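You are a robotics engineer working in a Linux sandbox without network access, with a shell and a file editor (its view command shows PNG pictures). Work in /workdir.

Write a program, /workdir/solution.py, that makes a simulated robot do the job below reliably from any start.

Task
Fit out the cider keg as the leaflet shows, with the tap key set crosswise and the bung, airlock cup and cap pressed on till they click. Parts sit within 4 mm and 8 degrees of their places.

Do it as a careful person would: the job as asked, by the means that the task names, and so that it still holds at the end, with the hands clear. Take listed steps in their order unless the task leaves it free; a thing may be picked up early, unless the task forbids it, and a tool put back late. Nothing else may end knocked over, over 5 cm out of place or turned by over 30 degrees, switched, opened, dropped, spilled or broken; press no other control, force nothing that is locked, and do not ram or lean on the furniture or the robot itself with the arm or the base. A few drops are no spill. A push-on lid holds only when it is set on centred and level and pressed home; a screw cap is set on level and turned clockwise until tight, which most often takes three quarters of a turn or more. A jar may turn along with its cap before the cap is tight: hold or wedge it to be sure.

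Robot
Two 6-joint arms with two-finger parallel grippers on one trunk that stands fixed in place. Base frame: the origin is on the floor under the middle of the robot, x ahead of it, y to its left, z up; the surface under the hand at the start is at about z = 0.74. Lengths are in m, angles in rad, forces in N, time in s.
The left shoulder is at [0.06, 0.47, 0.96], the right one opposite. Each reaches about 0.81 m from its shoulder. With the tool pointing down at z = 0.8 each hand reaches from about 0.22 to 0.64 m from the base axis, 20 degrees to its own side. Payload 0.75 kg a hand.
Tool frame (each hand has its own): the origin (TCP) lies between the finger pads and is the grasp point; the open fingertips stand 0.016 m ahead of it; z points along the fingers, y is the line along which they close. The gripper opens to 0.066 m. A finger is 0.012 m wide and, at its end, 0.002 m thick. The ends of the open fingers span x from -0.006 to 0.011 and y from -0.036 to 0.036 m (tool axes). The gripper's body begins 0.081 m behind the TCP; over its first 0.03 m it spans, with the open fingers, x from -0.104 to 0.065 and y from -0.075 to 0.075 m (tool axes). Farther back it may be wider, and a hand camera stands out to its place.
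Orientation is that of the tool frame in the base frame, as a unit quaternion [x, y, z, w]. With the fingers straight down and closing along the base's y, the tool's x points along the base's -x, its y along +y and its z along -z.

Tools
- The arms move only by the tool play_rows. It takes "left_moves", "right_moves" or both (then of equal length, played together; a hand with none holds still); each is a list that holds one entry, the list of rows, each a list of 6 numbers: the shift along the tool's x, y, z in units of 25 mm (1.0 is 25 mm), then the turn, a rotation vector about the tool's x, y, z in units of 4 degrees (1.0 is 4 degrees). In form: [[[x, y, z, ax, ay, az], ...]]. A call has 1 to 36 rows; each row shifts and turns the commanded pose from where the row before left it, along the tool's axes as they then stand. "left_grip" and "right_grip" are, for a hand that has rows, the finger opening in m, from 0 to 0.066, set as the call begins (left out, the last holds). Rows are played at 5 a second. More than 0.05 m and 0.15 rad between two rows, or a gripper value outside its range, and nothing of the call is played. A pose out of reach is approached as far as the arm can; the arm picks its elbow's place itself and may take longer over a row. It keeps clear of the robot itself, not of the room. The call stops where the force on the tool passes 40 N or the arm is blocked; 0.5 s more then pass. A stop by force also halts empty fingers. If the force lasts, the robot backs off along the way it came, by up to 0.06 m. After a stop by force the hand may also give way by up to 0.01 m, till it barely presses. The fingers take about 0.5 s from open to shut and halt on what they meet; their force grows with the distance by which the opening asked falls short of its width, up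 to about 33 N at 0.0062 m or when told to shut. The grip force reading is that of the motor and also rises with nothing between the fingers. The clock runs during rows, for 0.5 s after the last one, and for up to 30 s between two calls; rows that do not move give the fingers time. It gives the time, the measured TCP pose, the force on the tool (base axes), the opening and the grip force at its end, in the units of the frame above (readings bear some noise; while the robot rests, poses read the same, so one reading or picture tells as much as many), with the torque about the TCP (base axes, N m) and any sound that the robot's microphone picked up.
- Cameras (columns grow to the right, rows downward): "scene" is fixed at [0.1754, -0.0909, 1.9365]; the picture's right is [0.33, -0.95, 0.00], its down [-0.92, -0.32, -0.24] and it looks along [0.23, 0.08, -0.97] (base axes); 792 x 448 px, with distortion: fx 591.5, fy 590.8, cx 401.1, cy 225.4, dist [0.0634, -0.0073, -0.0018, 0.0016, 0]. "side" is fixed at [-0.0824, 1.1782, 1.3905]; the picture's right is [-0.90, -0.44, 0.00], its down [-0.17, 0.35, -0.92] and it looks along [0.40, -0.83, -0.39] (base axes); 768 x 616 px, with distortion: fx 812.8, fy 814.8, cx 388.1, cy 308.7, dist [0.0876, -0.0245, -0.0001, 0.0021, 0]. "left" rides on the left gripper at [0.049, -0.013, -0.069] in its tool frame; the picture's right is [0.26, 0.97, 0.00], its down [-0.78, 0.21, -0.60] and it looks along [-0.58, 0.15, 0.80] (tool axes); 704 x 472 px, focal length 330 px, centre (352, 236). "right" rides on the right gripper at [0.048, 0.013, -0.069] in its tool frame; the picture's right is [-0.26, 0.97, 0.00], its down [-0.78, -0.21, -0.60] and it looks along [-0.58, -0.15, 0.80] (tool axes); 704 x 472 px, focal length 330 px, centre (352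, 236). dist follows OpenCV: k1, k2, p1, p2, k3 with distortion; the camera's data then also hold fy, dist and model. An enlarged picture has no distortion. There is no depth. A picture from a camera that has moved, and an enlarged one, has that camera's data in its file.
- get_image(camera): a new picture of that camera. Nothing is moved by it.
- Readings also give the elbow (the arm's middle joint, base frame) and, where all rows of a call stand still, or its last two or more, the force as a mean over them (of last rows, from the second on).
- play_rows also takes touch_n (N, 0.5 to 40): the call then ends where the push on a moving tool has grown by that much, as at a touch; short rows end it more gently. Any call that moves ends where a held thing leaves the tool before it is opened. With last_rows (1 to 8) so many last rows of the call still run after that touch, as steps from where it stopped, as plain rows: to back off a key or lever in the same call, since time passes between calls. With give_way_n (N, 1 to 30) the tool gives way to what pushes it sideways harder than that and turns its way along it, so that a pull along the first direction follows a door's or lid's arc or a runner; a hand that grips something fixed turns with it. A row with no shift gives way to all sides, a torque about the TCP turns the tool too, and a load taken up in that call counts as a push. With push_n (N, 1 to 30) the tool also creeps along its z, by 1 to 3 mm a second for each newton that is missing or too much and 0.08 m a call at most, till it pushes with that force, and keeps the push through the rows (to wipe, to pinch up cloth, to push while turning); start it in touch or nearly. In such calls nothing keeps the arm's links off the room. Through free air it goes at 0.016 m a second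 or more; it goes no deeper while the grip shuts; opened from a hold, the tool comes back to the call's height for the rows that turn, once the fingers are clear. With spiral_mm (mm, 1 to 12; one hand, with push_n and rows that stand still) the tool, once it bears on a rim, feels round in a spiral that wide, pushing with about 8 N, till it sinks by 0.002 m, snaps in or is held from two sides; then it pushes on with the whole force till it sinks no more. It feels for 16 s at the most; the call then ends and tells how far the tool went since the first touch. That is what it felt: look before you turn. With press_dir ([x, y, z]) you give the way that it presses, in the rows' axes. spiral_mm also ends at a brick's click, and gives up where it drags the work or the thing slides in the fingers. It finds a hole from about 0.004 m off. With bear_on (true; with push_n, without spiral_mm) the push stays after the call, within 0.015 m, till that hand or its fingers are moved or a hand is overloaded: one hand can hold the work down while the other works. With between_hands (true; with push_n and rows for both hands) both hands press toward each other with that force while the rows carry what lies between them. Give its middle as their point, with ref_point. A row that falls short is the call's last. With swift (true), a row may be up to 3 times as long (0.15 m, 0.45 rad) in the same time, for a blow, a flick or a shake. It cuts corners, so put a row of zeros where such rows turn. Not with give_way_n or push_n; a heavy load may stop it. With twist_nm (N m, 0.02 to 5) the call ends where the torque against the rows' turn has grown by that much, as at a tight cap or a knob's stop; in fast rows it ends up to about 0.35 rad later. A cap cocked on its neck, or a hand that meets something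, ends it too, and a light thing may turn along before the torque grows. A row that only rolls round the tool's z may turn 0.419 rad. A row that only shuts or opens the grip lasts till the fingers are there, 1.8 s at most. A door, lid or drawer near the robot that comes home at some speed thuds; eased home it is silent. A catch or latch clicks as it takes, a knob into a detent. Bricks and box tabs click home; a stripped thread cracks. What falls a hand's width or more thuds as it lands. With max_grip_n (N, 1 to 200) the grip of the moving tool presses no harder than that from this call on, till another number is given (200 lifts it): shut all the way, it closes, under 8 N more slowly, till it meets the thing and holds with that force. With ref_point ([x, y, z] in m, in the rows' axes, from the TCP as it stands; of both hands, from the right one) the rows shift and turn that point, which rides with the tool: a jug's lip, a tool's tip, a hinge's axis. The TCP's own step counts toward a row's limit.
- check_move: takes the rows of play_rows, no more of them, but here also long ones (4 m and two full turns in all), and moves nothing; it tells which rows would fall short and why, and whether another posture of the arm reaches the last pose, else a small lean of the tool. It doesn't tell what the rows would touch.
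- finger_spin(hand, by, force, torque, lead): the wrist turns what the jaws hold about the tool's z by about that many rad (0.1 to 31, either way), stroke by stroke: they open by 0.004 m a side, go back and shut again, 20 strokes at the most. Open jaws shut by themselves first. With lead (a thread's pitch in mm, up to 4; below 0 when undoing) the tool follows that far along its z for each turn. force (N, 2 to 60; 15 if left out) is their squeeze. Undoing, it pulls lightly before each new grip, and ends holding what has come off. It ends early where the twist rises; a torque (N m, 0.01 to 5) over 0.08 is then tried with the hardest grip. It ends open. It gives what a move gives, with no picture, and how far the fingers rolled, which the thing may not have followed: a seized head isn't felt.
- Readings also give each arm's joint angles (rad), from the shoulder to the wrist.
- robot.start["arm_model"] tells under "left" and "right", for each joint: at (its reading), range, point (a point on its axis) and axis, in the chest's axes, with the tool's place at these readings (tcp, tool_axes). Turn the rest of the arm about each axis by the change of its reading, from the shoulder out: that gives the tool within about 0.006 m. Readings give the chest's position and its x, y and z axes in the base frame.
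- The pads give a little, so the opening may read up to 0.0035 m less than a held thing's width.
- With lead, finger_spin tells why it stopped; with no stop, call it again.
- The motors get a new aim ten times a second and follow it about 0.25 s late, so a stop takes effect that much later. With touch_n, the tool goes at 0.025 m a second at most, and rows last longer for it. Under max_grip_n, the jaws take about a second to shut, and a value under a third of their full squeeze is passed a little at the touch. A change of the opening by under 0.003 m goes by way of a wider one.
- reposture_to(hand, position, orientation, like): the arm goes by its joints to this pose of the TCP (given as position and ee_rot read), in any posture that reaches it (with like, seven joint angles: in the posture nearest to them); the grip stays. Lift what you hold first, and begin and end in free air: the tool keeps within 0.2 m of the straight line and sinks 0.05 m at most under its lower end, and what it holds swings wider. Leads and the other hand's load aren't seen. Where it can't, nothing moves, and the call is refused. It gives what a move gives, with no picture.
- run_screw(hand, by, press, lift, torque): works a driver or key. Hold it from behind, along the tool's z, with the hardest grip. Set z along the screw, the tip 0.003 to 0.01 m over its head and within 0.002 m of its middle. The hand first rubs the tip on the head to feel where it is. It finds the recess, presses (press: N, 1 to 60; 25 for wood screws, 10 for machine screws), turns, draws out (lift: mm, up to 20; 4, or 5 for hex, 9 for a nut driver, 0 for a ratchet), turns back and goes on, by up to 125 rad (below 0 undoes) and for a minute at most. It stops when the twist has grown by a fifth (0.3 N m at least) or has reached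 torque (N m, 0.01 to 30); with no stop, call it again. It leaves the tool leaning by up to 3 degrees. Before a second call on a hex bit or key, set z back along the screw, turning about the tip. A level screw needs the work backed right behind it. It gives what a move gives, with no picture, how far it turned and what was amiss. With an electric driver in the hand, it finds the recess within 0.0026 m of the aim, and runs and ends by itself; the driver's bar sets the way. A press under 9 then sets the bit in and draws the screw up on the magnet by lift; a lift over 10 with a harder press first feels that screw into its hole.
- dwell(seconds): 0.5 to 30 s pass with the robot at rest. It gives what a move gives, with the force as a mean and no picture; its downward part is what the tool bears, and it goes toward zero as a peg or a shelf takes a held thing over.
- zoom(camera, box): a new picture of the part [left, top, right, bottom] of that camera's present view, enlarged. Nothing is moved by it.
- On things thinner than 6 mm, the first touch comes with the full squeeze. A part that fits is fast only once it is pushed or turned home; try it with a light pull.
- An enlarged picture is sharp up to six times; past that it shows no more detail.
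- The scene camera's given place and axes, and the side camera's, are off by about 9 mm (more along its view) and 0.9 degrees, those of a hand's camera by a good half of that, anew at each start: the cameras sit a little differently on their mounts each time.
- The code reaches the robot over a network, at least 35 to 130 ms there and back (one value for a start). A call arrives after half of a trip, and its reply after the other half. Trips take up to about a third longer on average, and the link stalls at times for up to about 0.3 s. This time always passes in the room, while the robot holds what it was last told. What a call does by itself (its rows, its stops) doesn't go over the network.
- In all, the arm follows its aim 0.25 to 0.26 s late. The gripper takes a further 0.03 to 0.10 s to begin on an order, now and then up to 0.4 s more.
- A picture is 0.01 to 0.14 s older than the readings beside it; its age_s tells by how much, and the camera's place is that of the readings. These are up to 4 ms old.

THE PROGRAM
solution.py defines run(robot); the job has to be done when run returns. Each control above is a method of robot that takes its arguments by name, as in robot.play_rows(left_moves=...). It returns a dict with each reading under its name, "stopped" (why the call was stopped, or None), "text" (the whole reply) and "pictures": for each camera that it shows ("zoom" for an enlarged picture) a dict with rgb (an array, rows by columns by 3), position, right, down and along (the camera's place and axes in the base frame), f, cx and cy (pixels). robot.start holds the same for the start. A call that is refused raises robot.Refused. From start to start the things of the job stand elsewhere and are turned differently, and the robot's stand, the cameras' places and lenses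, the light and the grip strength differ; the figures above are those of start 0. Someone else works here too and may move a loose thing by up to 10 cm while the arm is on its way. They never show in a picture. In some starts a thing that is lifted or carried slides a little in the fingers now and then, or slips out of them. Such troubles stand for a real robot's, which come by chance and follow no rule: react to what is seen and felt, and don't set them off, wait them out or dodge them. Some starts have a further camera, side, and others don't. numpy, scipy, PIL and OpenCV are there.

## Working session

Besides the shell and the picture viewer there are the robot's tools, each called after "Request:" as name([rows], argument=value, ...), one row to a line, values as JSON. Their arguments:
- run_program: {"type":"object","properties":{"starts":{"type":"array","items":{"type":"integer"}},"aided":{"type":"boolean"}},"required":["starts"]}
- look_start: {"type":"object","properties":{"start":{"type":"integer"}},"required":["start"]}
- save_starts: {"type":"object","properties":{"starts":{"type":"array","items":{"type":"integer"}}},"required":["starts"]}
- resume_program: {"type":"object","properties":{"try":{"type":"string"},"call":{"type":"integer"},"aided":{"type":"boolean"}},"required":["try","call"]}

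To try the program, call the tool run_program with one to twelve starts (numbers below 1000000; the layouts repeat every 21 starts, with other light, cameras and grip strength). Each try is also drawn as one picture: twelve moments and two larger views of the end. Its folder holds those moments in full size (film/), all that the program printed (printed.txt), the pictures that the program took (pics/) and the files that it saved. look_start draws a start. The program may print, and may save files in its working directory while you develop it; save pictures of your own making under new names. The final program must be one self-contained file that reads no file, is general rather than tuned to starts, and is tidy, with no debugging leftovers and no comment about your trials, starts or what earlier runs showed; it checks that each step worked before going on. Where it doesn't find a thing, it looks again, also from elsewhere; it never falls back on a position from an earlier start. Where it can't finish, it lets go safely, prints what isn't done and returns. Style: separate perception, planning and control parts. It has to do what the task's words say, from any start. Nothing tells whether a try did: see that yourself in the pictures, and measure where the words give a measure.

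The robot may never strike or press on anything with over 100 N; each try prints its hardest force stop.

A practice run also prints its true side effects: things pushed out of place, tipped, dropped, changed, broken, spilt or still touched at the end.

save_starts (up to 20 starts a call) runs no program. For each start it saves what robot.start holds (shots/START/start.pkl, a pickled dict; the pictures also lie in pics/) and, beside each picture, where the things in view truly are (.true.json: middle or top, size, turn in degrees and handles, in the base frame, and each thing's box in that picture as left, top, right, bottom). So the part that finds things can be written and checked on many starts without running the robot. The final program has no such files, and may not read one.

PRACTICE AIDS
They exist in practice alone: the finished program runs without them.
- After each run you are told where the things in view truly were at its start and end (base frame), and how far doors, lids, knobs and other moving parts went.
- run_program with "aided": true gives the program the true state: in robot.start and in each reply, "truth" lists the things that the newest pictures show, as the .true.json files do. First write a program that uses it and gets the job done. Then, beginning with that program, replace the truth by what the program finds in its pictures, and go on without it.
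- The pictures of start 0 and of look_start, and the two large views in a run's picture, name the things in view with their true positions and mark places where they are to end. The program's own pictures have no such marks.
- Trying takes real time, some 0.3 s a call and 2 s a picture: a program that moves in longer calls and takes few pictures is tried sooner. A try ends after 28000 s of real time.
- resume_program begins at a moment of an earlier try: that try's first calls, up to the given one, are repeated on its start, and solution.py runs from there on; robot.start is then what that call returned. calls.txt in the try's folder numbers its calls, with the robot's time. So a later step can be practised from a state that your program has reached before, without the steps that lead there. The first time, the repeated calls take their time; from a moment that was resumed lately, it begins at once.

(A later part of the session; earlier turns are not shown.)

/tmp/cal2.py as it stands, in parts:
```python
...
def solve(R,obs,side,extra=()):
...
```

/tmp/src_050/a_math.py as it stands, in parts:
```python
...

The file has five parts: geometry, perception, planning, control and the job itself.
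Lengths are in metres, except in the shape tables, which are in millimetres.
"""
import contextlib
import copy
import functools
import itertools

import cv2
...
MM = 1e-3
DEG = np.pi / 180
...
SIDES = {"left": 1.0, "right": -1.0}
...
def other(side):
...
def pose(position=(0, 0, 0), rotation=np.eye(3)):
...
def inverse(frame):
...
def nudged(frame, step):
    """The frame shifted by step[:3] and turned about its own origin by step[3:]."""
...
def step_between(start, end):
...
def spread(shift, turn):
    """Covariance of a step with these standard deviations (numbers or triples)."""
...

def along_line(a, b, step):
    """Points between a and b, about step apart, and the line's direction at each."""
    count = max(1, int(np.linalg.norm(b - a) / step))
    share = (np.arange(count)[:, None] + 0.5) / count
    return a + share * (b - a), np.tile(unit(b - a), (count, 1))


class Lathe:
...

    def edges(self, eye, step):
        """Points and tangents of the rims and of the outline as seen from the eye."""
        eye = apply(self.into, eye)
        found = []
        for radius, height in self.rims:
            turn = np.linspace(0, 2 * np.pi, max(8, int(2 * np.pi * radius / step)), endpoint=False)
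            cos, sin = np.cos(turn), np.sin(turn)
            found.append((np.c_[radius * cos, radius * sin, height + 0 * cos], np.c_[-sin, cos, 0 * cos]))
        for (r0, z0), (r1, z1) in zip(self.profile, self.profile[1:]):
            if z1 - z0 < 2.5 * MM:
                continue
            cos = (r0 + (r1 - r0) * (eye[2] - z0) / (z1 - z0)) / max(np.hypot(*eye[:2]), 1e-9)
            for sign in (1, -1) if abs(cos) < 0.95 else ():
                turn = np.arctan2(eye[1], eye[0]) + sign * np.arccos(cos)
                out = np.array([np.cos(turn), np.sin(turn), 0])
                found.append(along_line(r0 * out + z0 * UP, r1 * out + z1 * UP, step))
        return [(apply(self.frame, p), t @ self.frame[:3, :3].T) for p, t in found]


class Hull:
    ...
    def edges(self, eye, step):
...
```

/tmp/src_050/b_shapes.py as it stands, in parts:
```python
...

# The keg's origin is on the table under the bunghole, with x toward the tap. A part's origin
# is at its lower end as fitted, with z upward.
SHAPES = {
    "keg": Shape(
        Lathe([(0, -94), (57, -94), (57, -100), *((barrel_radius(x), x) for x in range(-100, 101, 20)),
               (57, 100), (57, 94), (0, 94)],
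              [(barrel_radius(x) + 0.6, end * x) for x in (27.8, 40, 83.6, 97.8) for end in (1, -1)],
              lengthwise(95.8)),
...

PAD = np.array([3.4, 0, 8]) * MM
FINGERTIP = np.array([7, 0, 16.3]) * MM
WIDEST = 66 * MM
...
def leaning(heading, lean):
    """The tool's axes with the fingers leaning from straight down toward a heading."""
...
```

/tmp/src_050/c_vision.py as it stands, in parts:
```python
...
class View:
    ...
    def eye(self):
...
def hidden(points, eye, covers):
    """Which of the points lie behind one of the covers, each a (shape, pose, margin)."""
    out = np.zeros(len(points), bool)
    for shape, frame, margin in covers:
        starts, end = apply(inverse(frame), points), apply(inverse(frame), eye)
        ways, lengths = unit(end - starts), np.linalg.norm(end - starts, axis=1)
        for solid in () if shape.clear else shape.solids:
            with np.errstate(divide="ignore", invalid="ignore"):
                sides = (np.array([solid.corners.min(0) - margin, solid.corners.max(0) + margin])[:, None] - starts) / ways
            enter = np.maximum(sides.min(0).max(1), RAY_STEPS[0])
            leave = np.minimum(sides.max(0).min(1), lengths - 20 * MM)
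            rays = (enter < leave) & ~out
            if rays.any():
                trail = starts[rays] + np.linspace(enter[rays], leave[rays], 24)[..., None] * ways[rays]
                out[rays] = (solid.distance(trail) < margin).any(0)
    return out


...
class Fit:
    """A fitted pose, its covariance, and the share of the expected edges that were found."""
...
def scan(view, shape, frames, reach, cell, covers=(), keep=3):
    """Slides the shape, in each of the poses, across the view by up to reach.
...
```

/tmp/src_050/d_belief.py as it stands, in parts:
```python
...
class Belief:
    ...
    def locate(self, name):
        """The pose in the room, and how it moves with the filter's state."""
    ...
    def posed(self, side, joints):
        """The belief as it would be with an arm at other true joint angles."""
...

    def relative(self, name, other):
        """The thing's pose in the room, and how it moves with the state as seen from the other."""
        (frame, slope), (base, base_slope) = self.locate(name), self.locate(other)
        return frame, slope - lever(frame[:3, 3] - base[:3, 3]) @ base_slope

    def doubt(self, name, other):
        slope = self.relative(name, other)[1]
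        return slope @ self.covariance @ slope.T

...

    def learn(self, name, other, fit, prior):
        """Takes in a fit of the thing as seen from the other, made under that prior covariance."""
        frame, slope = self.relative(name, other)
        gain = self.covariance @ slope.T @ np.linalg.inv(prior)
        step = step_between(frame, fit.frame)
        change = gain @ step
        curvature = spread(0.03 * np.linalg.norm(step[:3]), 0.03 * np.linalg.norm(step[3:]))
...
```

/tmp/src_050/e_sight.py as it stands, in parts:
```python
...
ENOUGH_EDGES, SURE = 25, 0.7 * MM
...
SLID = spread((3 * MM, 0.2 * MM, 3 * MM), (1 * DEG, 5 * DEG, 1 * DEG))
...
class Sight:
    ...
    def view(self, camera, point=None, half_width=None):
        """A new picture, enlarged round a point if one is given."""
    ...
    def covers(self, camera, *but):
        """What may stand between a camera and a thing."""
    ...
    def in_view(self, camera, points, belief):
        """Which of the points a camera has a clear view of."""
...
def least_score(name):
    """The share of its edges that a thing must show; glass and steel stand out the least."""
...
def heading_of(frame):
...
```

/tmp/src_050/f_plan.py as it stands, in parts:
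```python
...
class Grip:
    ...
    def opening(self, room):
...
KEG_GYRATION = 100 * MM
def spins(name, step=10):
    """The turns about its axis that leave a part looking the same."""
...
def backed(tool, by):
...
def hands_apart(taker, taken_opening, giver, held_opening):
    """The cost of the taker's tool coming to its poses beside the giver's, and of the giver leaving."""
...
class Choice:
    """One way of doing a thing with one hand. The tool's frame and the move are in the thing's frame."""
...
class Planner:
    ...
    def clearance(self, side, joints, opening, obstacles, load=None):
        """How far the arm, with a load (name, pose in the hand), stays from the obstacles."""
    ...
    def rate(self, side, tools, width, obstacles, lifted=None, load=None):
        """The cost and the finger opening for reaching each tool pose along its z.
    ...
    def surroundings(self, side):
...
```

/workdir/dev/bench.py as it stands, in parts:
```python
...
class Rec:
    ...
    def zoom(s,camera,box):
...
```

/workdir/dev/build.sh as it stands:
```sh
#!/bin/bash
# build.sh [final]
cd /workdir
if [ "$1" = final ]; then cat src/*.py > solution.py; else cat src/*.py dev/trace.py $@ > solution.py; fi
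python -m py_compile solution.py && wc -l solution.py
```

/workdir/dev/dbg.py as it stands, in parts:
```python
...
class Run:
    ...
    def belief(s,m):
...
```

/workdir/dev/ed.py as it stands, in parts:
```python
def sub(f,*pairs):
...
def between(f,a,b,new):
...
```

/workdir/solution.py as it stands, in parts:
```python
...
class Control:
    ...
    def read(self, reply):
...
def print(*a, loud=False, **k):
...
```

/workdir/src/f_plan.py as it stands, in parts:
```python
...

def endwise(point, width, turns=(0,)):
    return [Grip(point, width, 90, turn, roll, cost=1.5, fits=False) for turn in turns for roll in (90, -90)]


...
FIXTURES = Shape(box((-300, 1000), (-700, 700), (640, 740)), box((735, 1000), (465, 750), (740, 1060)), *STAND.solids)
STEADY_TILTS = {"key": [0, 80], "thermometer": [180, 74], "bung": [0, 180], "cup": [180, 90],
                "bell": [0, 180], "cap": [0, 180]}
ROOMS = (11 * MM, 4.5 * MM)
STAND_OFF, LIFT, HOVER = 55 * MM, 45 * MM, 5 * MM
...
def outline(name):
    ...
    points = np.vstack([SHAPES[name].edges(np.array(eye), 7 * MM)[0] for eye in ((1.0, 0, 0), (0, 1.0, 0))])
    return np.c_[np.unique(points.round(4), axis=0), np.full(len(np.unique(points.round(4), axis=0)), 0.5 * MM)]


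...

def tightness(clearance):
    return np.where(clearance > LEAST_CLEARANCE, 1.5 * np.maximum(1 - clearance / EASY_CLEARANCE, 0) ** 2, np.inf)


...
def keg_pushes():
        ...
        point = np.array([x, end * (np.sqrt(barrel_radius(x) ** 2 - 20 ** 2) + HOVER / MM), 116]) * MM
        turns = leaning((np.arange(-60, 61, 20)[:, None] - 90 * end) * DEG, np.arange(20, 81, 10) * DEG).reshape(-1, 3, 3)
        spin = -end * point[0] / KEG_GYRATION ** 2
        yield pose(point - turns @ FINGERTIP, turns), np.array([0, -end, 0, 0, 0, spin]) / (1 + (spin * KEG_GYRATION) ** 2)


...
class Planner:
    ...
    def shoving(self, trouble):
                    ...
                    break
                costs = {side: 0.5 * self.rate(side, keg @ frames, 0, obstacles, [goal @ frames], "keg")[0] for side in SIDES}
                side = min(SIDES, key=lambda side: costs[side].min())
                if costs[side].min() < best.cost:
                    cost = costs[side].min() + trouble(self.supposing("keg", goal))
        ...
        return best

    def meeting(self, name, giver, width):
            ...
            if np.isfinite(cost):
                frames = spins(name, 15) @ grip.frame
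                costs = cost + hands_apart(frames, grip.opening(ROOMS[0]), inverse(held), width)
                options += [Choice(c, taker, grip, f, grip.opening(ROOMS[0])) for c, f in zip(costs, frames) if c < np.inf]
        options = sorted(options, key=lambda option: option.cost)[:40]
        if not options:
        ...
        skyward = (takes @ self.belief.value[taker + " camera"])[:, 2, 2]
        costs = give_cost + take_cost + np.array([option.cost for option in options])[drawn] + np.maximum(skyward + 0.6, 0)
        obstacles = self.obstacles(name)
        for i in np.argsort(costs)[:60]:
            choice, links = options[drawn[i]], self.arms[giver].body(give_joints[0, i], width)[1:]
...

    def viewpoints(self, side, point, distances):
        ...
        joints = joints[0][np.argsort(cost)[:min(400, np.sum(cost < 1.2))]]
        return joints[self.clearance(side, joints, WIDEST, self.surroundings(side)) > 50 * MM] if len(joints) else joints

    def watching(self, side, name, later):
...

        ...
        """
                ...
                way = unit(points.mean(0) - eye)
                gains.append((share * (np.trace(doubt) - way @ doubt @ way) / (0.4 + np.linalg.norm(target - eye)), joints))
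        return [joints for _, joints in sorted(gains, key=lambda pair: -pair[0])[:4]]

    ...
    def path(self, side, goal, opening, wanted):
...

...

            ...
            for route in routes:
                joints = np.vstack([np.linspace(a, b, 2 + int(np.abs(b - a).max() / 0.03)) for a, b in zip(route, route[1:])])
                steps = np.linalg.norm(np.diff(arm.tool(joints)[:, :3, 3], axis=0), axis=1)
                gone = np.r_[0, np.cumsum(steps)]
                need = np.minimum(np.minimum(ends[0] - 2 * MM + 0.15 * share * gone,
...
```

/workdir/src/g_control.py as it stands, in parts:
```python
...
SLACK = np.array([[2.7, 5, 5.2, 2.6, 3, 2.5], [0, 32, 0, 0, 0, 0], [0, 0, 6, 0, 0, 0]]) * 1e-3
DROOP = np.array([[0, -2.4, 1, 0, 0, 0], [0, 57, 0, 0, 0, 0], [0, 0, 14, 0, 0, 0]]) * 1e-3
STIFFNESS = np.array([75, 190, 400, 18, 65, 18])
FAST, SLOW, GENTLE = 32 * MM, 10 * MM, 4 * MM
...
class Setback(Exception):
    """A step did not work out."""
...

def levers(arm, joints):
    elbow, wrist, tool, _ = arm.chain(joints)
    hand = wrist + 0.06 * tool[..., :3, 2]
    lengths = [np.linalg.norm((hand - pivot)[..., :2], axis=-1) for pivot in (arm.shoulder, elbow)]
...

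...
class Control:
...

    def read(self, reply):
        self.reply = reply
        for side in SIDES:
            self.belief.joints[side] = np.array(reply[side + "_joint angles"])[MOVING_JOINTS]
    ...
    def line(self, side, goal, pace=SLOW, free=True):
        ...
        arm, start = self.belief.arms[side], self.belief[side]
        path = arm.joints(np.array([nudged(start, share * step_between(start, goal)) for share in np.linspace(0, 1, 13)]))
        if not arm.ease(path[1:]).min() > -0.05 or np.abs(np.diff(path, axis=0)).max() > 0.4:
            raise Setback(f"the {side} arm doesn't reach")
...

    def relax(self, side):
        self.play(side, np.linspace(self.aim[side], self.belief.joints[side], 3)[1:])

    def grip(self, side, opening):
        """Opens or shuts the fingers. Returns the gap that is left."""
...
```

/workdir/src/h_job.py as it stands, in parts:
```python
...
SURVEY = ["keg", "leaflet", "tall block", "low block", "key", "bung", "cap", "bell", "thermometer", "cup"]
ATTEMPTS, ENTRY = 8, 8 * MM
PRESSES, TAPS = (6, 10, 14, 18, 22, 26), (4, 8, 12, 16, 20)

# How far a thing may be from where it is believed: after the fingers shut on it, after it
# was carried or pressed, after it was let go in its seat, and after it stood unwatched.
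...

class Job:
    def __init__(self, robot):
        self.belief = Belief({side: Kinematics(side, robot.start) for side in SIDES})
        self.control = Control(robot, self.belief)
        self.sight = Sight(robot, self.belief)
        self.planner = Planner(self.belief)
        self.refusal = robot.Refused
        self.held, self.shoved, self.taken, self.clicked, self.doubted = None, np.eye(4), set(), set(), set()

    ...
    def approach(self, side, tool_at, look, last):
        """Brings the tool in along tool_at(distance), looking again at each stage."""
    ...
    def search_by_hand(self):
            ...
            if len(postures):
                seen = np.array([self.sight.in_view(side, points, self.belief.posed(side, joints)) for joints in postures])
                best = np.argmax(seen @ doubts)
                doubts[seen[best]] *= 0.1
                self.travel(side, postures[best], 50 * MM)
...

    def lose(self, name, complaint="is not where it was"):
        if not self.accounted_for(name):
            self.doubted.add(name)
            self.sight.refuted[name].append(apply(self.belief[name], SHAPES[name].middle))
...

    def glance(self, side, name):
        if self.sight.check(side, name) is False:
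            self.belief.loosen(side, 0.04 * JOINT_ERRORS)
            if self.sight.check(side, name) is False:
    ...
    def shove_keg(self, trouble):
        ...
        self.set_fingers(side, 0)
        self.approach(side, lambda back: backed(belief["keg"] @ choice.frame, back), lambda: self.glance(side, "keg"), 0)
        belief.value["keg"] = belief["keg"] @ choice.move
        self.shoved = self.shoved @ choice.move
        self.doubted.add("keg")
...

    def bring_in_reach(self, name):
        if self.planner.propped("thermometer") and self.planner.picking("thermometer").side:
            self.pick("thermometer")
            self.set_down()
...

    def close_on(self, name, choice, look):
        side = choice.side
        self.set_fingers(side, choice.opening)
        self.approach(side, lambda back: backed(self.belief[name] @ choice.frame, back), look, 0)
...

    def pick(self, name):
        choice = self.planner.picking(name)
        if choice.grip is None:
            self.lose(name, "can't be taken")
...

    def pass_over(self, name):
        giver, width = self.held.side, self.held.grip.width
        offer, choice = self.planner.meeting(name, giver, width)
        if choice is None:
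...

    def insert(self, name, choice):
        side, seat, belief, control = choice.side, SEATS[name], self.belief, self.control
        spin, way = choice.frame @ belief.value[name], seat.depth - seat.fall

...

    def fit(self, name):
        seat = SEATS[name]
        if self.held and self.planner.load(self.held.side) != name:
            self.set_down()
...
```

```bash
cd /workdir; cat src/e_sight.py
```

```text
# ======================================================================================
# Perception: finding things and keeping track of them
# ======================================================================================

TABLE_LOW, TABLE_HIGH = np.array([0.17, -0.68]), np.array([0.92, 0.68])
CELL = 2.5 * MM

# Colours as log(red / green) and log(blue / green), less those of the table, and how many
# times as strong they can look.
TINTS = {"keg": (0.42, -0.39, 1.2), "tall block": (0.26, -0.26, 1.2), "low block": (0.23, -0.23, 1.2),
         "key": (0.39, -0.36, 1.2), "thermometer": (0.13, -0.08, 2.2), "bung": (0.67, -0.36, 1.3),
         "cup": (0.08, -0.06, 3.2), "bell": (0.28, -0.72, 1.5), "cap": (0.84, -0.11, 1.4),
         "leaflet": (0.13, -0.1, 2.0)}
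BRASS = -0.62


def turns_of(tilt, headings=(0,), roll=0):
    """Rotations that roll a thing about its axis, tilt it, and turn it to each heading (all in degrees)."""
    return rot_about(2, np.array(headings) * DEG) @ rot_about(0, tilt * DEG) @ rot_about(2, roll * DEG)


# The ways a thing can rest.
ANY_WAY, HALF_WAY = range(0, 360, 15), range(0, 180, 15)
STANDING = [turns_of(0), turns_of(180)]
RESTS = {"keg": [turns_of(0, range(0, 360, 10))], "tall block": [turns_of(0, range(0, 180, 8))],
         "low block": [turns_of(0, range(0, 90, 10))], "leaflet": [turns_of(0, range(-126, -50, 4))],
         "key": [turns_of(0, HALF_WAY), turns_of(180, HALF_WAY), turns_of(84, ANY_WAY), turns_of(60, ANY_WAY, 90)],
         "thermometer": [*STANDING, turns_of(74, ANY_WAY)],
         "bung": [*STANDING, turns_of(66, ANY_WAY), turns_of(90, ANY_WAY)],
         **{name: [*STANDING, turns_of(90, ANY_WAY)] for name in ("cup", "bell", "cap")}}

# The radii of the mouths of the parts that look much the same either way up.
MOUTHS = {"bell": 9 * MM, "cap": 18.3 * MM}

KEY_TURNS = pose(rotation=turns_of(0, range(0, 180, 30)))
KEY_HOLES = (pose(np.array([[33, 0, 48], [-33, 0, 48]]) * MM)[:, None] @ KEY_TURNS).reshape(-1, 4, 4)
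IN_HOLE = spread(0.7 * MM, (1 * DEG, 1 * DEG, 10 * DEG))
ON_BLOCK = np.array([(x, y, 72) for x in (33, -33) for y in (15, -15)]) * MM

COARSEST = {"scene": 4 * MM, "left": 2.5 * MM, "right": 2.5 * MM}
ENOUGH_EDGES, SURE = 25, 0.7 * MM
FIT_NOISE = spread(0.2 * MM, 0.15 * DEG)
SLID = spread((3 * MM, 0.2 * MM, 3 * MM), (1 * DEG, 5 * DEG, 1 * DEG))
ASKEW = spread((1.5 * MM, 1.5 * MM, 4 * MM), 4 * DEG)
READING_NOISE = spread(0.35 * MM, 0.1 * DEG)


@functools.lru_cache(None)
def filling(name):
    """Points all through a thing, in its own frame."""
    shape = SHAPES[name]
    points = np.random.default_rng(0).uniform(shape.low, shape.high, (6000, 3))
    return points[shape.distance(points) < 0][:500]


def resting(name, turn, spot, level=TABLE_Z):
    """The pose of a thing that rests on a level, turned so, with its middle over the spot."""
    shape = SHAPES[name]
    lowest = shape.low[2] if turn[2, 2] > 0.999 else (shape.edges(np.ones(3), 2 * MM)[0] @ turn[2]).min()
    return pose(np.r_[spot[:2] - (turn @ shape.middle)[:2], level - lowest], turn)


def within_reach(points):
    """Whether points are on that part of the table where the loose things can be."""
    x, y = points[..., 0], np.abs(points[..., 1])
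    return (x < 0.8) & (y < 0.62) & (x + y < 1.25)


def colour_logs(rgb):
    """Red and blue against green, the brightness, and whether the colour is washed out."""
    red, green, blue = np.moveaxis(np.log(rgb + 10), -1, 0)
    return np.stack([red - green, blue - green, (red + green + blue) / 3, rgb[..., 0] > BURNT], -1)


def likeness(name, colours):
    """How well colours, less that of the table round them, go with a thing (0 to 1)."""
    tint, most = np.array(TINTS[name][:2]), TINTS[name][2]
    strength = np.linalg.norm(tint)
    nearest = np.clip(colours[..., :2] @ tint / (tint @ tint), 0.8 - 0.13 / strength * colours[..., 3], most)[..., None] * tint
    alike = np.exp(-0.5 * np.sum((colours[..., :2] - nearest) ** 2, -1) / (0.028 + 0.11 * strength) ** 2)
    return alike * np.clip(colours[..., 2] / 0.16, 0, 1) if SHAPES[name].clear else alike


def rings(view, centre, radii):
    """The brightness round level circles, one row for each radius."""
    ways = rot_about(2, np.arange(0, 360, 3) * DEG)[:, :, 0]
    return view.sample(view.project(centre + np.array(radii)[:, None, None] * ways)).mean(-1)


def belied(view, name, frame):
    """Whether the upper end of a standing part shows that it is the other way up.

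    A mouth is darker than its rim, and the thermometer's face bears marks.
    """
    shape, upright = SHAPES[name], frame[2, 2] > 0
    if name in MOUTHS:
        top, mouth = apply(frame, shape.middle) + shape.middle[2] * UP, MOUTHS[name]
        shades = rings(view, top, [0.3 * mouth, 0.7 * mouth, (mouth + shape.high[0]) / 2])
        return (np.median(shades[:2]) < 0.9 * np.median(shades[2])) == upright
    if name == "thermometer":
        shades = rings(view, apply(frame, (76 if upright else 62) * MM * UP), np.arange(9, 17, 0.5) * MM)
        smooth = np.median([np.roll(shades, by, 1) for by in range(-6, 7)], 0)
        return (np.mean(shades < 0.9 * smooth) > 0.075) != upright
    return False


def colouring(view, name, frame, covers, ground):
    """How well the colours within a thing's outline go with it (0 to 1). The key's plug is of brass."""
    inside = apply(frame, filling(name))
    inside = inside[~hidden(inside, view.eye, covers) & view.contains(view.project(inside))]
    if len(inside) < 60:
        return 0.0
    colours = colour_logs(view.sample(view.project(inside)[None]))[0] - ground
    share = min(1, likeness(name, colours).mean() / 0.3)
    if name == "key":
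        wooden = hidden(inside, view.eye, [(Shape(SHAPES[name].solids[1]), frame, 0)])
        share *= min(1, np.mean((colours[:, 1] > BRASS) == wooden) / 0.85) ** 2
    return share


class TableMap:
    """What a view shows of the table, as colours on a level grid."""

    def __init__(self, view, covers):
        self.view = view
        self.grid = np.stack(np.meshgrid(*(np.arange(a, b, CELL) for a, b in zip(TABLE_LOW, TABLE_HIGH)),
                                         TABLE_Z, indexing="ij"), -1)[:, :, 0]
        pixels = view.project(self.grid)
        coarse = self.grid[::2, ::2]
        behind = hidden(coarse.reshape(-1, 3), view.eye, covers).reshape(coarse.shape[:2])
        behind = behind.repeat(2, 0).repeat(2, 1)[:len(pixels), :pixels.shape[1]]
        self.free = view.contains(pixels) & ~behind
        logs = colour_logs(view.sample(pixels))
        usual = np.median(logs[self.free], 0) if self.free.any() else np.zeros(4)
        bare = (self.free & (np.linalg.norm(logs[..., :2] - usual[:2], axis=-1) < 0.06))[..., None].astype(np.float32)
        sums = cv2.GaussianBlur(np.concatenate([logs * bare, bare], -1), (0, 0), 16)
        self.ground = (sums[..., :4] + 0.01 * usual) / (sums[..., 4:] + 0.01)
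        self.colours = logs - self.ground
        plain = cv2.findNonZero(cv2.erode(bare[..., 0].astype(np.uint8), np.ones((9, 9))))
        self.table = np.zeros(self.free.shape, np.uint8)
        if plain is not None:
            cv2.fillConvexPoly(self.table, cv2.convexHull(plain), 1)

    def ground_at(self, point):
        behind = self.view.on_level(self.view.project(point), TABLE_Z)
        i, j = np.clip(((behind[:2] - TABLE_LOW) / CELL).astype(int), 0, np.array(self.free.shape) - 1)
        return self.ground[i, j]

    def spots(self, name, count):
        """The likeliest places of a thing's middle, by its colour and size."""
        shape = SHAPES[name]
        alike = (likeness(name, self.colours) * self.free * (name == "leaflet" or self.table)).astype(np.float32)
        size = 0.3 * np.prod((shape.high - shape.low)[:2]) ** 0.5 / CELL
        score = cv2.GaussianBlur(alike, (0, 0), size) - cv2.GaussianBlur(alike, (0, 0), 2.5 * size)
        peaks = (score >= cv2.dilate(score, np.ones((4 * int(size) + 1,) * 2))) & (score > 0.04)
        points = self.grid[peaks][np.argsort(-score[peaks])]
        spots = [self.view.on_level(self.view.project(point), TABLE_Z + shape.middle[2]) for point in points]
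        return [spot for spot in spots if name == "leaflet" or within_reach(spot)][:count]


class Sight:
    """Takes pictures and enters what they show into the belief.

    refuted: for each thing, the places where it was believed to be and then proved not to be.
    """

    def __init__(self, robot, belief):
        self.robot, self.belief, self.refuted = robot, belief, {name: [] for name in SHAPES}
        self.lenses = {camera: View.of(robot.start["pictures"][camera]) for camera in ("scene", *SIDES)}
        belief.put("scene camera", self.lenses["scene"].frame, SCENE_CAMERA_ERROR)
        self.mounts = {side: inverse(belief[side]) @ self.lenses[side].frame for side in SIDES}
        self.arms_as_read = copy.deepcopy(belief.arms)
        for side in SIDES:
            belief.put(side + " camera", self.mounts[side], HAND_CAMERA_ERROR, side)
            belief.put(side + " fingers", np.eye(4), spread(1e-5, 1e-5), side)

    def view(self, camera, point=None, half_width=None):
        """A new picture, enlarged round a point if one is given."""
        lens = self.lenses[camera].at(self.belief[camera + " camera"])
        half, middle = lens.size / 2, lens.size / 2
        if point is not None:
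            half = half * np.clip(half_width / lens.pixel_size(point) / half.min(), 1 / 6, 1)
            middle = np.clip(lens.project(point), half, lens.size - half)
        if camera in SIDES and half[0] > 0.45 * lens.size[0]:
            picture = self.robot.get_image(camera=camera)["pictures"][camera]
        else:
            box_ = np.clip(np.r_[middle - half, middle + half], 0, np.tile(lens.size, 2)).round(1)
            picture = self.robot.zoom(camera=camera, box=box_.tolist())["pictures"]["zoom"]
        view = View.of(picture)
        if camera in SIDES:
            joints = self.arms_as_read[camera].joints(view.frame @ inverse(self.mounts[camera]))
            if np.abs(joints - self.belief.joints[camera]).max() < 0.05:
                self.belief.joints[camera] = joints
        view.camera = camera
        return view

    def aligned(self, view):
        return view.at(self.belief[view.camera + " camera"])

    def covers(self, camera, *but):
        """What may stand between a camera and a thing."""
        arms = [(*link, 1.5 * MM if side == camera else 8 * MM) for side in SIDES for link in self.belief.body(side)]
        return arms + [(*thing, 1.2 * MM) for thing in self.belief.things(*but)]

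    def match(self, view, name, shape, covers, noise):
        """Fits a thing near where it is expected. Returns the fit and its prior covariance."""
        expected = self.belief[name]
        prior = self.belief.doubt(name, view.camera + " camera") + noise
        view, middle = self.aligned(view), apply(expected, shape.middle)
        to_middle = lever(middle - expected[:3, 3])[:3]
        across = (view.frame[:3, :2].T @ to_middle)
        doubt = np.sqrt(np.linalg.eigvalsh(across @ prior @ across.T)[-1])
        starts = [expected]
        if doubt > 0.8 * MM:
            cell = max(shape.radius / 70, doubt / 14, view.pixel_size(middle))
            starts += [frame for _, frame in scan(view, shape, [expected], 3.5 * doubt, cell, covers)]
        reach = np.clip(3 * doubt, 1.5 * MM, max(shape.radius / 14, 2.5 * MM))
        fits = [fit_pose([view], shape, start, expected, prior, covers, reach) for start in starts]
        for fit in fits:
            step = step_between(expected, fit.frame)
            fit.score *= np.exp(-max(step @ np.linalg.solve(prior, step) - 9, 0) / 60) * min(fit.count / ENOUGH_EDGES, 1)
        return max(fits, key=lambda fit: fit.score), prior

    def measure(self, view, name):
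        """Corrects the belief by a thing's place in the view. False if it isn't there, None if it is hidden."""
        noise = FIT_NOISE if self.belief.parent[name] == view.camera else FIT_NOISE + READING_NOISE
        fit, prior = self.match(view, name, SHAPES[name], self.covers(view.camera, name), noise)
        loose = name in PARTS and self.belief.parent[name] is None
        if fit.score < (least_score(name) - 0.04 if loose else max(least_score(name), 0.41)):
            return None if fit.count < ENOUGH_EDGES else False
        self.learn(view, name, fit, prior)
        return True

    def learn(self, view, name, fit, prior):
        """Takes in a fit. From afar a part's distance is unsure, but it can't be sunk in the table."""
        self.belief.learn(name, view.camera + " camera", fit, prior)
        if name in PARTS and self.belief.parent[name] is None and view.camera == "scene":
            frame, eye = self.belief[name], self.aligned(view).eye
            sunk = resting(name, frame[:3, :3], frame[:3, 3])[2, 3] - frame[2, 3]
            way = eye - apply(frame, SHAPES[name].middle)
            self.belief.value[name] = shifted(frame, max(sunk - 1 * MM, 0) * way / way[2])

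    def check(self, camera, name):
        """Measures a thing in a new picture that is enlarged round it."""
        shape = SHAPES[name]
        doubt = np.sqrt(np.diag(self.belief.doubt(name, camera + " camera"))[:3].max())
        middle = apply(self.belief[name], shape.middle)
        return self.measure(self.view(camera, middle, 1.1 * shape.radius + 3 * doubt + 5 * MM), name)

    def faces(self, camera, point):
        lens = self.lenses[camera].at(self.belief[camera + " camera"])
        return lens.contains(lens.project(point), 40) and lens.pixel_size(point) < COARSEST[camera]

    def unsure(self, name, base):
        return np.linalg.eigvalsh(self.belief.doubt(name, base)[:2, :2])[-1] > SURE ** 2

    def confirm(self, side, names):
        """Measures things with the hands' cameras and returns those that aren't there.

        The scene camera is asked too if one isn't seen, or if the last one's place beside the
        first is unsure.
        """
        view = self.view(side)
        found = {name: [self.measure(view, name)] for name in names}
        middle = np.mean([apply(self.belief[name], SHAPES[name].middle) for name in names], 0)
        for camera in (other(side), "scene"):
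            wanted = camera in SIDES or not all(map(any, found.values())) or self.unsure(names[-1], names[0])
            if wanted and self.faces(camera, middle):
                view = self.view(camera, middle, 0.13)
                for name in names:
                    found[name].append(self.measure(view, name))
        return [name for name in names if False in found[name] and True not in found[name]]

    def track(self, side, name):
        """Measures a part in a hand or in its seat, searching wider if it has shifted. False if it isn't seen."""
        view, covariance = self.view(side), self.belief.covariance.copy()
        doubt, pivot = (SLID, PAD) if self.belief.parent[name] in SIDES else (ASKEW, None)
        for share in (0, 1, 4):
            self.belief.loosen(name, share * doubt, pivot)
            if self.measure(view, name):
                return True
        self.belief.covariance = covariance
        return False

    def measure_fingers(self, view):
        """Finds where a hand's camera sits by the fingers in its picture. False if they don't show well."""
        name, camera = view.camera + " fingers", view.camera + " camera"
        shape, expected = finger_ends(round(self.belief.opening[view.camera] / MM, 1)), self.belief[name]
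        prior = self.belief.doubt(name, camera) + spread(0.1 * MM, 0.1 * DEG)
        view = self.aligned(view)
        fit = max((fit_pose([view], shape, start, expected, prior, reach=1.5 * MM)
                   for start in silhouettes(view, shape, expected, 26 * MM)), key=lambda fit: fit.score)
        if fit.score > 0.88:
            self.belief.learn(name, camera, fit, prior)
        return fit.score > 0.88

    def table_map(self, view, *but):
        covers = [(shape, frame, margin + 4 * MM) for shape, frame, margin in self.covers(view.camera, *but)]
        return TableMap(self.aligned(view), [*covers, (STAND, np.eye(4), 15 * MM)])

    def in_view(self, camera, points, belief):
        """Which of the points a camera has a clear view of."""
        lens = self.lenses[camera].at(belief[camera + " camera"])
        covers = [(*thing, 15 * MM) for thing in belief.things("cup") + belief.body("left") + belief.body("right")]
        near = np.linalg.norm(points - lens.eye, axis=1) < COARSEST[camera] * lens.focal
        seen = near & lens.contains(lens.project(points), 25)
        seen[seen] = ~hidden(points[seen], lens.eye, covers)
        return seen

    def search(self, view, name):
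        """Looks for a thing all over the table, and for the key also on its block. False if it isn't there."""
        shape, table, best = SHAPES[name], self.table_map(view, name), None
        spots = [(spot, TABLE_Z) for spot in table.spots(name, 7) if not any(
            np.linalg.norm(apply(frame, known.middle) - spot) < 25 * MM for known, frame in self.belief.things())]
        if name == "key" and "tall block" in self.belief:
            spots += [(point + 12 * MM * UP, point[2]) for point in apply(self.belief["tall block"], ON_BLOCK)
                      if self.faces(view.camera, point)]
        for spot, level in spots:
            close = self.view(view.camera, spot, 1.5 * shape.radius + 20 * MM)
            fit, prior = self.recognise(self.aligned(close), view.camera, name, spot, level, table.ground_at(spot))
            fit.score *= 0.85 ** sum(np.linalg.norm(place - spot) < 40 * MM for place in self.refuted[name])
            if best is None or fit.score > best[0].score:
                best = fit, prior, close, level
            if fit.score > (0.51 if shape.clear else 0.65):
                break
        if best is None or best[0].score < least_score(name):
            return False
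        fit, prior, close, level = best
        turn = fit.frame[:3, :3] if name in PARTS else rot_about(2, heading_of(fit.frame))
        self.belief.put(name, resting(name, turn, apply(fit.frame, shape.middle), level), prior)
        prior = self.belief.doubt(name, view.camera + " camera") + FIT_NOISE
        fit = fit_pose([self.aligned(close)], shape, fit.frame, self.belief[name], prior,
                       self.covers(view.camera, name), 2 * MM)
        self.learn(view, name, fit, prior)
        return True

    def search_on(self, camera, name, base, frames, doubt):
        """Looks for a part near some poses on another thing. False if it isn't there."""
        if base not in self.belief:
            return False
        middle = np.mean([apply(self.belief[base] @ frame, SHAPES[name].middle) for frame in frames], 0)
        view, scores = self.view(camera, middle, 70 * MM + 2 * np.sqrt(doubt[0, 0])), []
        for frame in frames:
            self.belief.put(name, frame, doubt, base)
            scores.append(self.match(view, name, SHAPES[name], self.covers(camera, name), FIT_NOISE)[0].score)
        self.belief.put(name, frames[np.argmax(scores)], doubt, base)
        if not self.measure(view, name):
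            self.belief.drop(name)
        return name in self.belief

    def recognise(self, view, camera, name, spot, level, ground):
        """The best fit of a thing near a spot, over all the ways that it can rest, and its prior covariance."""
        shape, covers = SHAPES[name], self.covers(camera, name)
        cell, best = max(shape.radius / 45, 0.7 * MM), (Fit(None, None, 0.0, 0), None)
        for turns in RESTS[name]:
            frames = [resting(name, turn, spot, level) for turn in turns]
            tilt = round(angle_between(turns[0, :, 2], UP) / DEG)
            upright, standing = tilt == 0, tilt % 180 == 0
            height, sway = (2.5 * MM, (7 if tilt % 90 else 2) * DEG) if name in PARTS else (0.3 * MM, 0.1 * DEG)
            height += 5 * MM * (name == "thermometer" and upright)
            usual = name == "thermometer" or (not standing if name == "key" else upright)
            rest = spread((50 * MM, 50 * MM, height), (sway, sway, 10 * DEG))
            slack = rest + self.level_doubt(camera, spot)
            for _, start in scan(view, shape, frames, 0.6 * shape.radius + 10 * MM, cell, covers, 3 + 6 * (name == "key")):
                turn = min(turns, key=lambda turn: -np.sum(turn * start[:3, :3]))
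                middle = view.on_level(view.project(apply(start, shape.middle)), apply(frames[0], shape.middle)[2])
                expected = resting(name, turn, middle, level)
                fit = fit_pose([view], shape, expected, expected, slack, covers, 6 * cell, 4)
                fit.score *= colouring(view, name, fit.frame, covers, ground) * min(1, fit.count / 40)
                fit.score *= (1 if usual else 0.9) * (0.7 if standing and belied(view, name, fit.frame) else 1)
                if fit.score > best[0].score:
                    best = fit, rest
        return best

    def level_doubt(self, camera, point):
        """The covariance of the table's pose at a point, as a camera sees it."""
        frame, slope = self.belief.locate(camera + " camera")
        slope = lever(point - frame[:3, 3]) @ slope
        return slope @ self.belief.covariance @ slope.T


PARTS = ["key", "thermometer", "bung", "cup", "bell", "cap"]


def least_score(name):
    """The share of its edges that a thing must show; glass and steel stand out the least."""
    return {"cup": 0.36, "thermometer": 0.43}.get(name, 0.5)


def heading_of(frame):
    return np.arctan2(frame[1, 0], frame[0, 0])
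```

```bash
cd /workdir; awk 'length>120{print FILENAME":"FNR": "length}' src/*.py; dev/build.sh final; python -m pyflakes solution.py 2>&1 | head; python - <<'E'
import ast,re,collections
s=open('/workdir/solution.py').read(); t=ast.parse(s)
names=[]
for n in ast.walk(t):
    if isinstance(n,(ast.FunctionDef,ast.ClassDef)): names.append(n.name)
for n in t.body:
    if isinstance(n,ast.Assign):
        for x in ast.walk(n.targets[0]):
            if isinstance(x,ast.Name): names.append(x.id)
for n in sorted(set(names)):
    if len(re.findall(r'\b'+n+r'\b',s))<2: print('unused',n)
# unused locals / args
for f in ast.walk(t):
    if isinstance(f,ast.FunctionDef):
        st=collections.Counter(); ld=collections.Counter()
        for x in ast.walk(f):
            if isinstance(x,ast.Name): (st if isinstance(x.ctx,ast.Store) else ld)[x.id]+=1
        for a in f.args.args: st[a.arg]+=1
        u=[k for k in st if not ld[k] and k not in('_','self')]
        if u: print(f.name,u)
        if not ast.get_docstring(f) and f.end_lineno-f.lineno>7 and f.name!='__init__': print('  nodoc',f.name,f.end_lineno-f.lineno)
for n in t.body:
    if isinstance(n,ast.ClassDef) and not ast.get_docstring(n): print('nodoc class',n.name)
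attrs=collections.Counter(x.attr for x in ast.walk(t) if isinstance(x,ast.Attribute) and isinstance(x.ctx,ast.Load))
print([x.attr for x in ast.walk(t) if isinstance(x,ast.Attribute) and isinstance(x.ctx,ast.Store) and not attrs[x.attr]])
E
dev/build.sh
```

```text
src/c_vision.py:78: 123
src/e_sight.py:81: 127
src/e_sight.py:223: 121
src/e_sight.py:366: 123
src/f_plan.py:143: 122
src/f_plan.py:145: 123
src/f_plan.py:352: 126
src/f_plan.py:368: 123
src/f_plan.py:380: 123
src/f_plan.py:400: 121
src/f_plan.py:420: 124
src/f_plan.py:465: 126
src/g_control.py:106: 122
src/h_job.py:136: 123
src/h_job.py:190: 121
2357 solution.py
python3.13: No module named pyflakes
unused __contains__
unused __getitem__
unused run
  nodoc edges 10
  nodoc read 8
  nodoc bring_in_reach 12
  nodoc pick 9
  nodoc pass_over 11
  nodoc insert 26
  nodoc fit 19
nodoc class Job
[]
2474 solution.py
```

```bash
cd /workdir; python - <<'E'
exec(open('/workdir/dev/ed.py').read())
# ---- geometry
sub('a_math.py',('''def along_line(a, b, step):''','''def heading_of(frame):
    return np.arctan2(frame[1, 0], frame[0, 0])


def along_line(a, b, step):'''),
('''    def edges(self, eye, step):
        found = []
        for a, b in (self.points''','''    def edges(self, eye, step):
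        """Points and tangents of the lines; a rounded one shows as its outline from the eye."""
        found = []
        for a, b in (self.points'''),
('''The file has five parts: geometry, perception, planning, control and the job itself.
Lengths are in metres, except in the shape tables, which are in millimetres.''',
'''The file has five parts:
  geometry    poses, the shapes of the things, and the arms
  perception  fits those shapes to the edges in the pictures and keeps a belief of where all is
  planning    chooses grips, hand-overs, viewpoints and free paths from that belief
  control     turns joint paths into rows, allowing for the joints' friction, and listens for clicks
  the job     fits the parts in the leaflet's order, checks each step and tries again after a setback

Lengths are in metres, except in the tables of shapes, seats and grips, which are in millimetres.'''))
sub('b_shapes.py',('''# The keg's origin is on the table''','''# The parts, in the order in which the leaflet has them fitted.
PARTS = ["key", "thermometer", "bung", "cup", "bell", "cap"]

# The keg's origin is on the table'''),
('''PAD = np.array([3.4, 0, 8]) * MM''','''# In the tool frame: the middle of the pads' grip, and the end of the shut fingers.
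PAD = np.array([3.4, 0, 8]) * MM'''))
# ---- perception
sub('c_vision.py',('''            with np.errstate(divide="ignore", invalid="ignore"):
                sides = (np.array([solid.corners.min(0) - margin, solid.corners.max(0) + margin])[:, None] - starts) / ways
''','''            bounds = np.array([solid.corners.min(0) - margin, solid.corners.max(0) + margin])
            with np.errstate(divide="ignore", invalid="ignore"):
                sides = (bounds[:, None] - starts) / ways
'''))
sub('d_belief.py',('''    def relative(self, name, other):
        """The thing's pose in the room, and how it moves with the state as seen from the other."""
        (frame, slope), (base, base_slope) = self.locate(name), self.locate(other)
''','''    def relative(self, name, viewer):
        """The thing's pose in the room, and how it moves with the state as seen from the viewer."""
        (frame, slope), (base, base_slope) = self.locate(name), self.locate(viewer)
'''),('''    def doubt(self, name, other):
        slope = self.relative(name, other)[1]''','''    def doubt(self, name, viewer):
        """The covariance of the thing's pose as seen from the viewer, in the room's axes."""
        slope = self.relative(name, viewer)[1]'''),
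('''    def learn(self, name, other, fit, prior):
        """Takes in a fit of the thing as seen from the other, made under that prior covariance."""
        frame, slope = self.relative(name, other)''','''    def learn(self, name, viewer, fit, prior):
        """Takes in a fit of the thing as seen from the viewer, made under that prior covariance."""
        frame, slope = self.relative(name, viewer)'''))
between('e_sight.py','\n\nPARTS = ["key"',None,'')
sub('e_sight.py',('''@functools.lru_cache(None)
def filling(name):''','''def least_score(name):
    """The share of its edges that a thing must show; glass and steel stand out the least."""
    return {"cup": 0.36, "thermometer": 0.43}.get(name, 0.5)


@functools.lru_cache(None)
def filling(name):'''),
('''    strength = np.linalg.norm(tint)
    nearest = np.clip(colours[..., :2] @ tint / (tint @ tint), 0.8 - 0.13 / strength * colours[..., 3], most)[..., None] * tint
''','''    strength = np.linalg.norm(tint)
    least = 0.8 - 0.13 / strength * colours[..., 3]
    nearest = np.clip(colours[..., :2] @ tint / (tint @ tint), least, most)[..., None] * tint
'''),
('''            fit.score *= np.exp(-max(step @ np.linalg.solve(prior, step) - 9, 0) / 60) * min(fit.count / ENOUGH_EDGES, 1)
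''','''            surprise = max(step @ np.linalg.solve(prior, step) - 9, 0)
            fit.score *= np.exp(-surprise / 60) * min(fit.count / ENOUGH_EDGES, 1)
'''),
('''            for _, start in scan(view, shape, frames, 0.6 * shape.radius + 10 * MM, cell, covers, 3 + 6 * (name == "key")):
''','''            for _, start in scan(view, shape, frames, reach, cell, covers, 9 if name == "key" else 3):
'''),
('''        shape, covers = SHAPES[name], self.covers(camera, name)
        cell, best = max(shape.radius / 45, 0.7 * MM), (Fit(None, None, 0.0, 0), None)
''','''        shape, covers, best = SHAPES[name], self.covers(camera, name), (Fit(None, None, 0.0, 0), None)
        cell, reach = max(shape.radius / 45, 0.7 * MM), 0.6 * shape.radius + 10 * MM
'''),
('''COARSEST = {''','''# The largest pixel with which each camera is still of use.
COARSEST = {'''),
('''KEY_TURNS = pose(''','''# Where the key can be on its block: in one of the holes, or lying on top.
KEY_TURNS = pose('''),
('''FIT_NOISE = spread(0.2 * MM, 0.15 * DEG)
SLID''','''FIT_NOISE = spread(0.2 * MM, 0.15 * DEG)
READING_NOISE = spread(0.35 * MM, 0.1 * DEG)
SLID'''),('''4 * DEG)
READING_NOISE = spread(0.35 * MM, 0.1 * DEG)
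''','''4 * DEG)
'''),
('''            box_ = np.clip(np.r_[middle - half, middle + half], 0, np.tile(lens.size, 2)).round(1)
            picture = self.robot.zoom(camera=camera, box=box_.tolist())''','''            window = np.clip(np.r_[middle - half, middle + half], 0, np.tile(lens.size, 2)).round(1)
            picture = self.robot.zoom(camera=camera, box=window.tolist())'''),
('''across = (view.frame[:3, :2].T @ to_middle)''','''across = view.frame[:3, :2].T @ to_middle'''))
# ---- planning
sub('f_plan.py',('''        turns = leaning((np.arange(-60, 61, 20)[:, None] - 90 * end) * DEG, np.arange(20, 81, 10) * DEG).reshape(-1, 3, 3)
        spin = -end * point[0] / KEG_GYRATION ** 2
        yield pose(point - turns @ FINGERTIP, turns), np.array([0, -end, 0, 0, 0, spin]) / (1 + (spin * KEG_GYRATION) ** 2)
''','''        headings = np.arange(-60, 61, 20)[:, None] - 90 * end
        turns = leaning(headings * DEG, np.arange(20, 81, 10) * DEG).reshape(-1, 3, 3)
        spin = -end * point[0] / KEG_GYRATION ** 2
        step = np.array([0, -end, 0, 0, 0, spin]) / (1 + (spin * KEG_GYRATION) ** 2)
        yield pose(point - turns @ FINGERTIP, turns), step
'''),
('''                costs = {side: 0.5 * self.rate(side, keg @ frames, 0, obstacles, [goal @ frames], "keg")[0] for side in SIDES}
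''','''                costs = {side: 0.5 * self.rate(side, keg @ frames, 0, obstacles, [goal @ frames], "keg")[0]
                         for side in SIDES}
'''),
('''                frames = spins(name, 15) @ grip.frame
                costs = cost + hands_apart(frames, grip.opening(ROOMS[0]), inverse(held), width)
                options += [Choice(c, taker, grip, f, grip.opening(ROOMS[0])) for c, f in zip(costs, frames) if c < np.inf]
''','''                frames, opening = spins(name, 15) @ grip.frame, grip.opening(ROOMS[0])
                costs = cost + hands_apart(frames, opening, inverse(held), width)
                options += [Choice(total, taker, grip, frame, opening)
                            for total, frame in zip(costs, frames) if total < np.inf]
'''),
('''        costs = give_cost + take_cost + np.array([option.cost for option in options])[drawn] + np.maximum(skyward + 0.6, 0)
''','''        costs = give_cost + take_cost + np.array([option.cost for option in options])[drawn]
        costs += np.maximum(skyward + 0.6, 0)
'''),
('''        return joints[self.clearance(side, joints, WIDEST, self.surroundings(side)) > 50 * MM] if len(joints) else joints
''','''        if not len(joints):
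            return joints
        return joints[self.clearance(side, joints, WIDEST, self.surroundings(side)) > 50 * MM]
'''),
('''                gains.append((share * (np.trace(doubt) - way @ doubt @ way) / (0.4 + np.linalg.norm(target - eye)), joints))
''','''                across = np.trace(doubt) - way @ doubt @ way
                gains.append((share * across / (0.4 + np.linalg.norm(target - eye)), joints))
'''),
('''                joints = np.vstack([np.linspace(a, b, 2 + int(np.abs(b - a).max() / 0.03)) for a, b in zip(route, route[1:])])
''','''                joints = np.vstack([np.linspace(a, b, 2 + int(np.abs(b - a).max() / 0.03))
                                    for a, b in zip(route, route[1:])])
'''),
('''    return np.c_[np.unique(points.round(4), axis=0), np.full(len(np.unique(points.round(4), axis=0)), 0.5 * MM)]
''','''    points = np.unique(points.round(4), axis=0)
    return np.c_[points, np.full(len(points), 0.5 * MM)]
'''),
('''def endwise(point, width, turns=(0,)):
''','''def endwise(point, width, turns=(0,)):
    """Grips that close along a part's axis, for one that lies on its side."""
'''),
('''STEADY_TILTS = {''','''
# The tilts (degrees) at which a part stays where it is put down.
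STEADY_TILTS = {'''),
('''ROOMS = (11 * MM, 4.5 * MM)''','''
# The room beside each open finger: as wanted, and at the least.
ROOMS = (11 * MM, 4.5 * MM)'''),
('''def tightness(clearance):
''','''def tightness(clearance):
    """The cost of passing a thing so closely."""
'''))
# ---- control
sub('g_control.py',('''        path = arm.joints(np.array([nudged(start, share * step_between(start, goal)) for share in np.linspace(0, 1, 13)]))
''','''        step = step_between(start, goal)
        path = arm.joints(np.array([nudged(start, share * step) for share in np.linspace(0, 1, 13)]))
'''),('''    def read(self, reply):
''','''    def read(self, reply):
        """Takes in a reply's joint angles, finger gaps and sounds."""
'''),('''def levers(arm, joints):
''','''def levers(arm, joints):
    """The factors for the three rows of SLACK and DROOP."""
'''),
('''STIFFNESS = np.array''','''# Each joint's stiffness (N m / rad), and the paces, as the way gone in a row.
STIFFNESS = np.array'''),
('''    def relax(self, side):
''','''    def relax(self, side):
        """Takes the aim back to where the joints are, so that the hand stops pressing."""
'''))
# ---- job
sub('h_job.py',('''                seen = np.array([self.sight.in_view(side, points, self.belief.posed(side, joints)) for joints in postures])
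''','''                seen = np.array([self.sight.in_view(side, points, self.belief.posed(side, joints))
                                 for joints in postures])
'''),
('''        self.approach(side, lambda back: backed(belief["keg"] @ choice.frame, back), lambda: self.glance(side, "keg"), 0)
''','''        self.approach(side, lambda back: backed(belief["keg"] @ choice.frame, back),
                      lambda: self.glance(side, "keg"), 0)
'''),
('''class Job:
''','''class Job:
    """Does the steps of the job. Each one that doesn't work out raises a Setback.

    held: the choice of hand and grip for the part in a hand. shoved: how far the robot has moved the keg.
    taken, clicked, doubted: the parts that were handled, those heard to latch, and the things to look for anew.
    """

'''),
('''ATTEMPTS, ENTRY = 8, 8 * MM
PRESSES,''','''ATTEMPTS, ENTRY = 8, 8 * MM

# The forces (N) tried in turn with a part in the fingers, and with the fingertips on it.
PRESSES,'''),
('''    def bring_in_reach(self, name):
''','''    def bring_in_reach(self, name):
        """Makes ready for a part: clears a propped thermometer away, shoves the keg, turns the key."""
'''),
('''    def pick(self, name):
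''','''    def pick(self, name):
        """Takes a part and lifts it clear."""
'''),
('''    def pass_over(self, name):
''','''    def pass_over(self, name):
        """Gives the part in a hand to the other hand."""
'''),
('''    def insert(self, name, choice):
''','''    def insert(self, name, choice):
        """Sets the part in the hand into its seat, lets it go and looks at it there."""
'''),
('''    def fit(self, name):
''','''    def fit(self, name):
        """Does what is left to do for a part: taking it, setting it in, pressing it home."""
'''),
('''    def close_on(self, name, choice, look):
''','''    def close_on(self, name, choice, look):
        """Brings a hand to a part and shuts it; the gap that is left has to match the grip."""
'''),
('''    def lose(self, name, complaint="is not where it was"):
''','''    def lose(self, name, complaint="is not where it was"):
        """Raises a setback, and has the thing looked for anew."""
'''),
('''    def glance(self, side, name):
''','''    def glance(self, side, name):
        """Measures a thing with a hand's camera on the way to it."""
'''))
E
awk 'length>120{print FILENAME":"FNR": "length}' src/*.py; tail -c 300 src/e_sight.py; dev/build.sh && timeout 500 python dev/sim.py "[0,19]"
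```

```text
best

    def level_doubt(self, camera, point):
        """The covariance of the table's pose at a point, as a camera sees it."""
        frame, slope = self.belief.locate(camera + " camera")
        slope = lever(point - frame[:3, 3]) @ slope
        return slope @ self.belief.covariance @ slope.T
2527 solution.py
0 10s key L x0 z40 w44 p15 o66 c1.1 | W1 d405 e40 0s | the L x0 z25 w6 p155 o28 c9.0 | the R x0 z70 w40 p60 o62 c1.9 | W1 d346 e55 0s | bun L x0 z30 w36 p30 o58 c0.5 | W1 d319 e33 0s | cup R x0 z58 w36 p50 o58 c0.8 | W1 d265 e43 0s | bel R x0 z41 w22 p55 o44 c1.3 | W1 d263 e46 0s | cap R x0 z17 w42 p50 o64 c1.1 | W1 d331 e47 0s
19 14s SHOVING l [  0. -48.] 23 c7.1 | key L x-15 z40 w12 p50 o34 c4.5 | W1 d299 e31 0s | the L x0 z25 w6 p-145 o28 c7.4 | the R x0 z70 w40 p30 o62 c0.1 | W1 d436 e40 0s | bun L x0 z30 w36 p30 o58 c0.5 | W1 d282 e41 0s | cup R x0 z58 w36 p40 o58 c0.7 | W1 d272 e33 0s | bel R x0 z41 w22 p40 o44 c0.7 | W1 d285 e24 0s | cap R x0 z17 w42 p30 o64 c0.7 | W1 d289 e32 0s
```

```bash
cd /workdir; timeout 550 python dev/bench.py "[0,14]" 2>&1 | tail -8 | cut -c1-250; dev/build.sh
```

```text
0 keg 0.93 lea 0.94 tal 0.88 low 0.81 key bun 0.92 cap 0.90 bel 0.83 the 0.71/0.23 cup 0.50
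14 keg 0.93 lea 0.94 tal 0.88 low 0.88 key bun 0.94 cap 0.94 bel 0.83 the 0.72#2/0.28 cup 0.59
2527 solution.py
```

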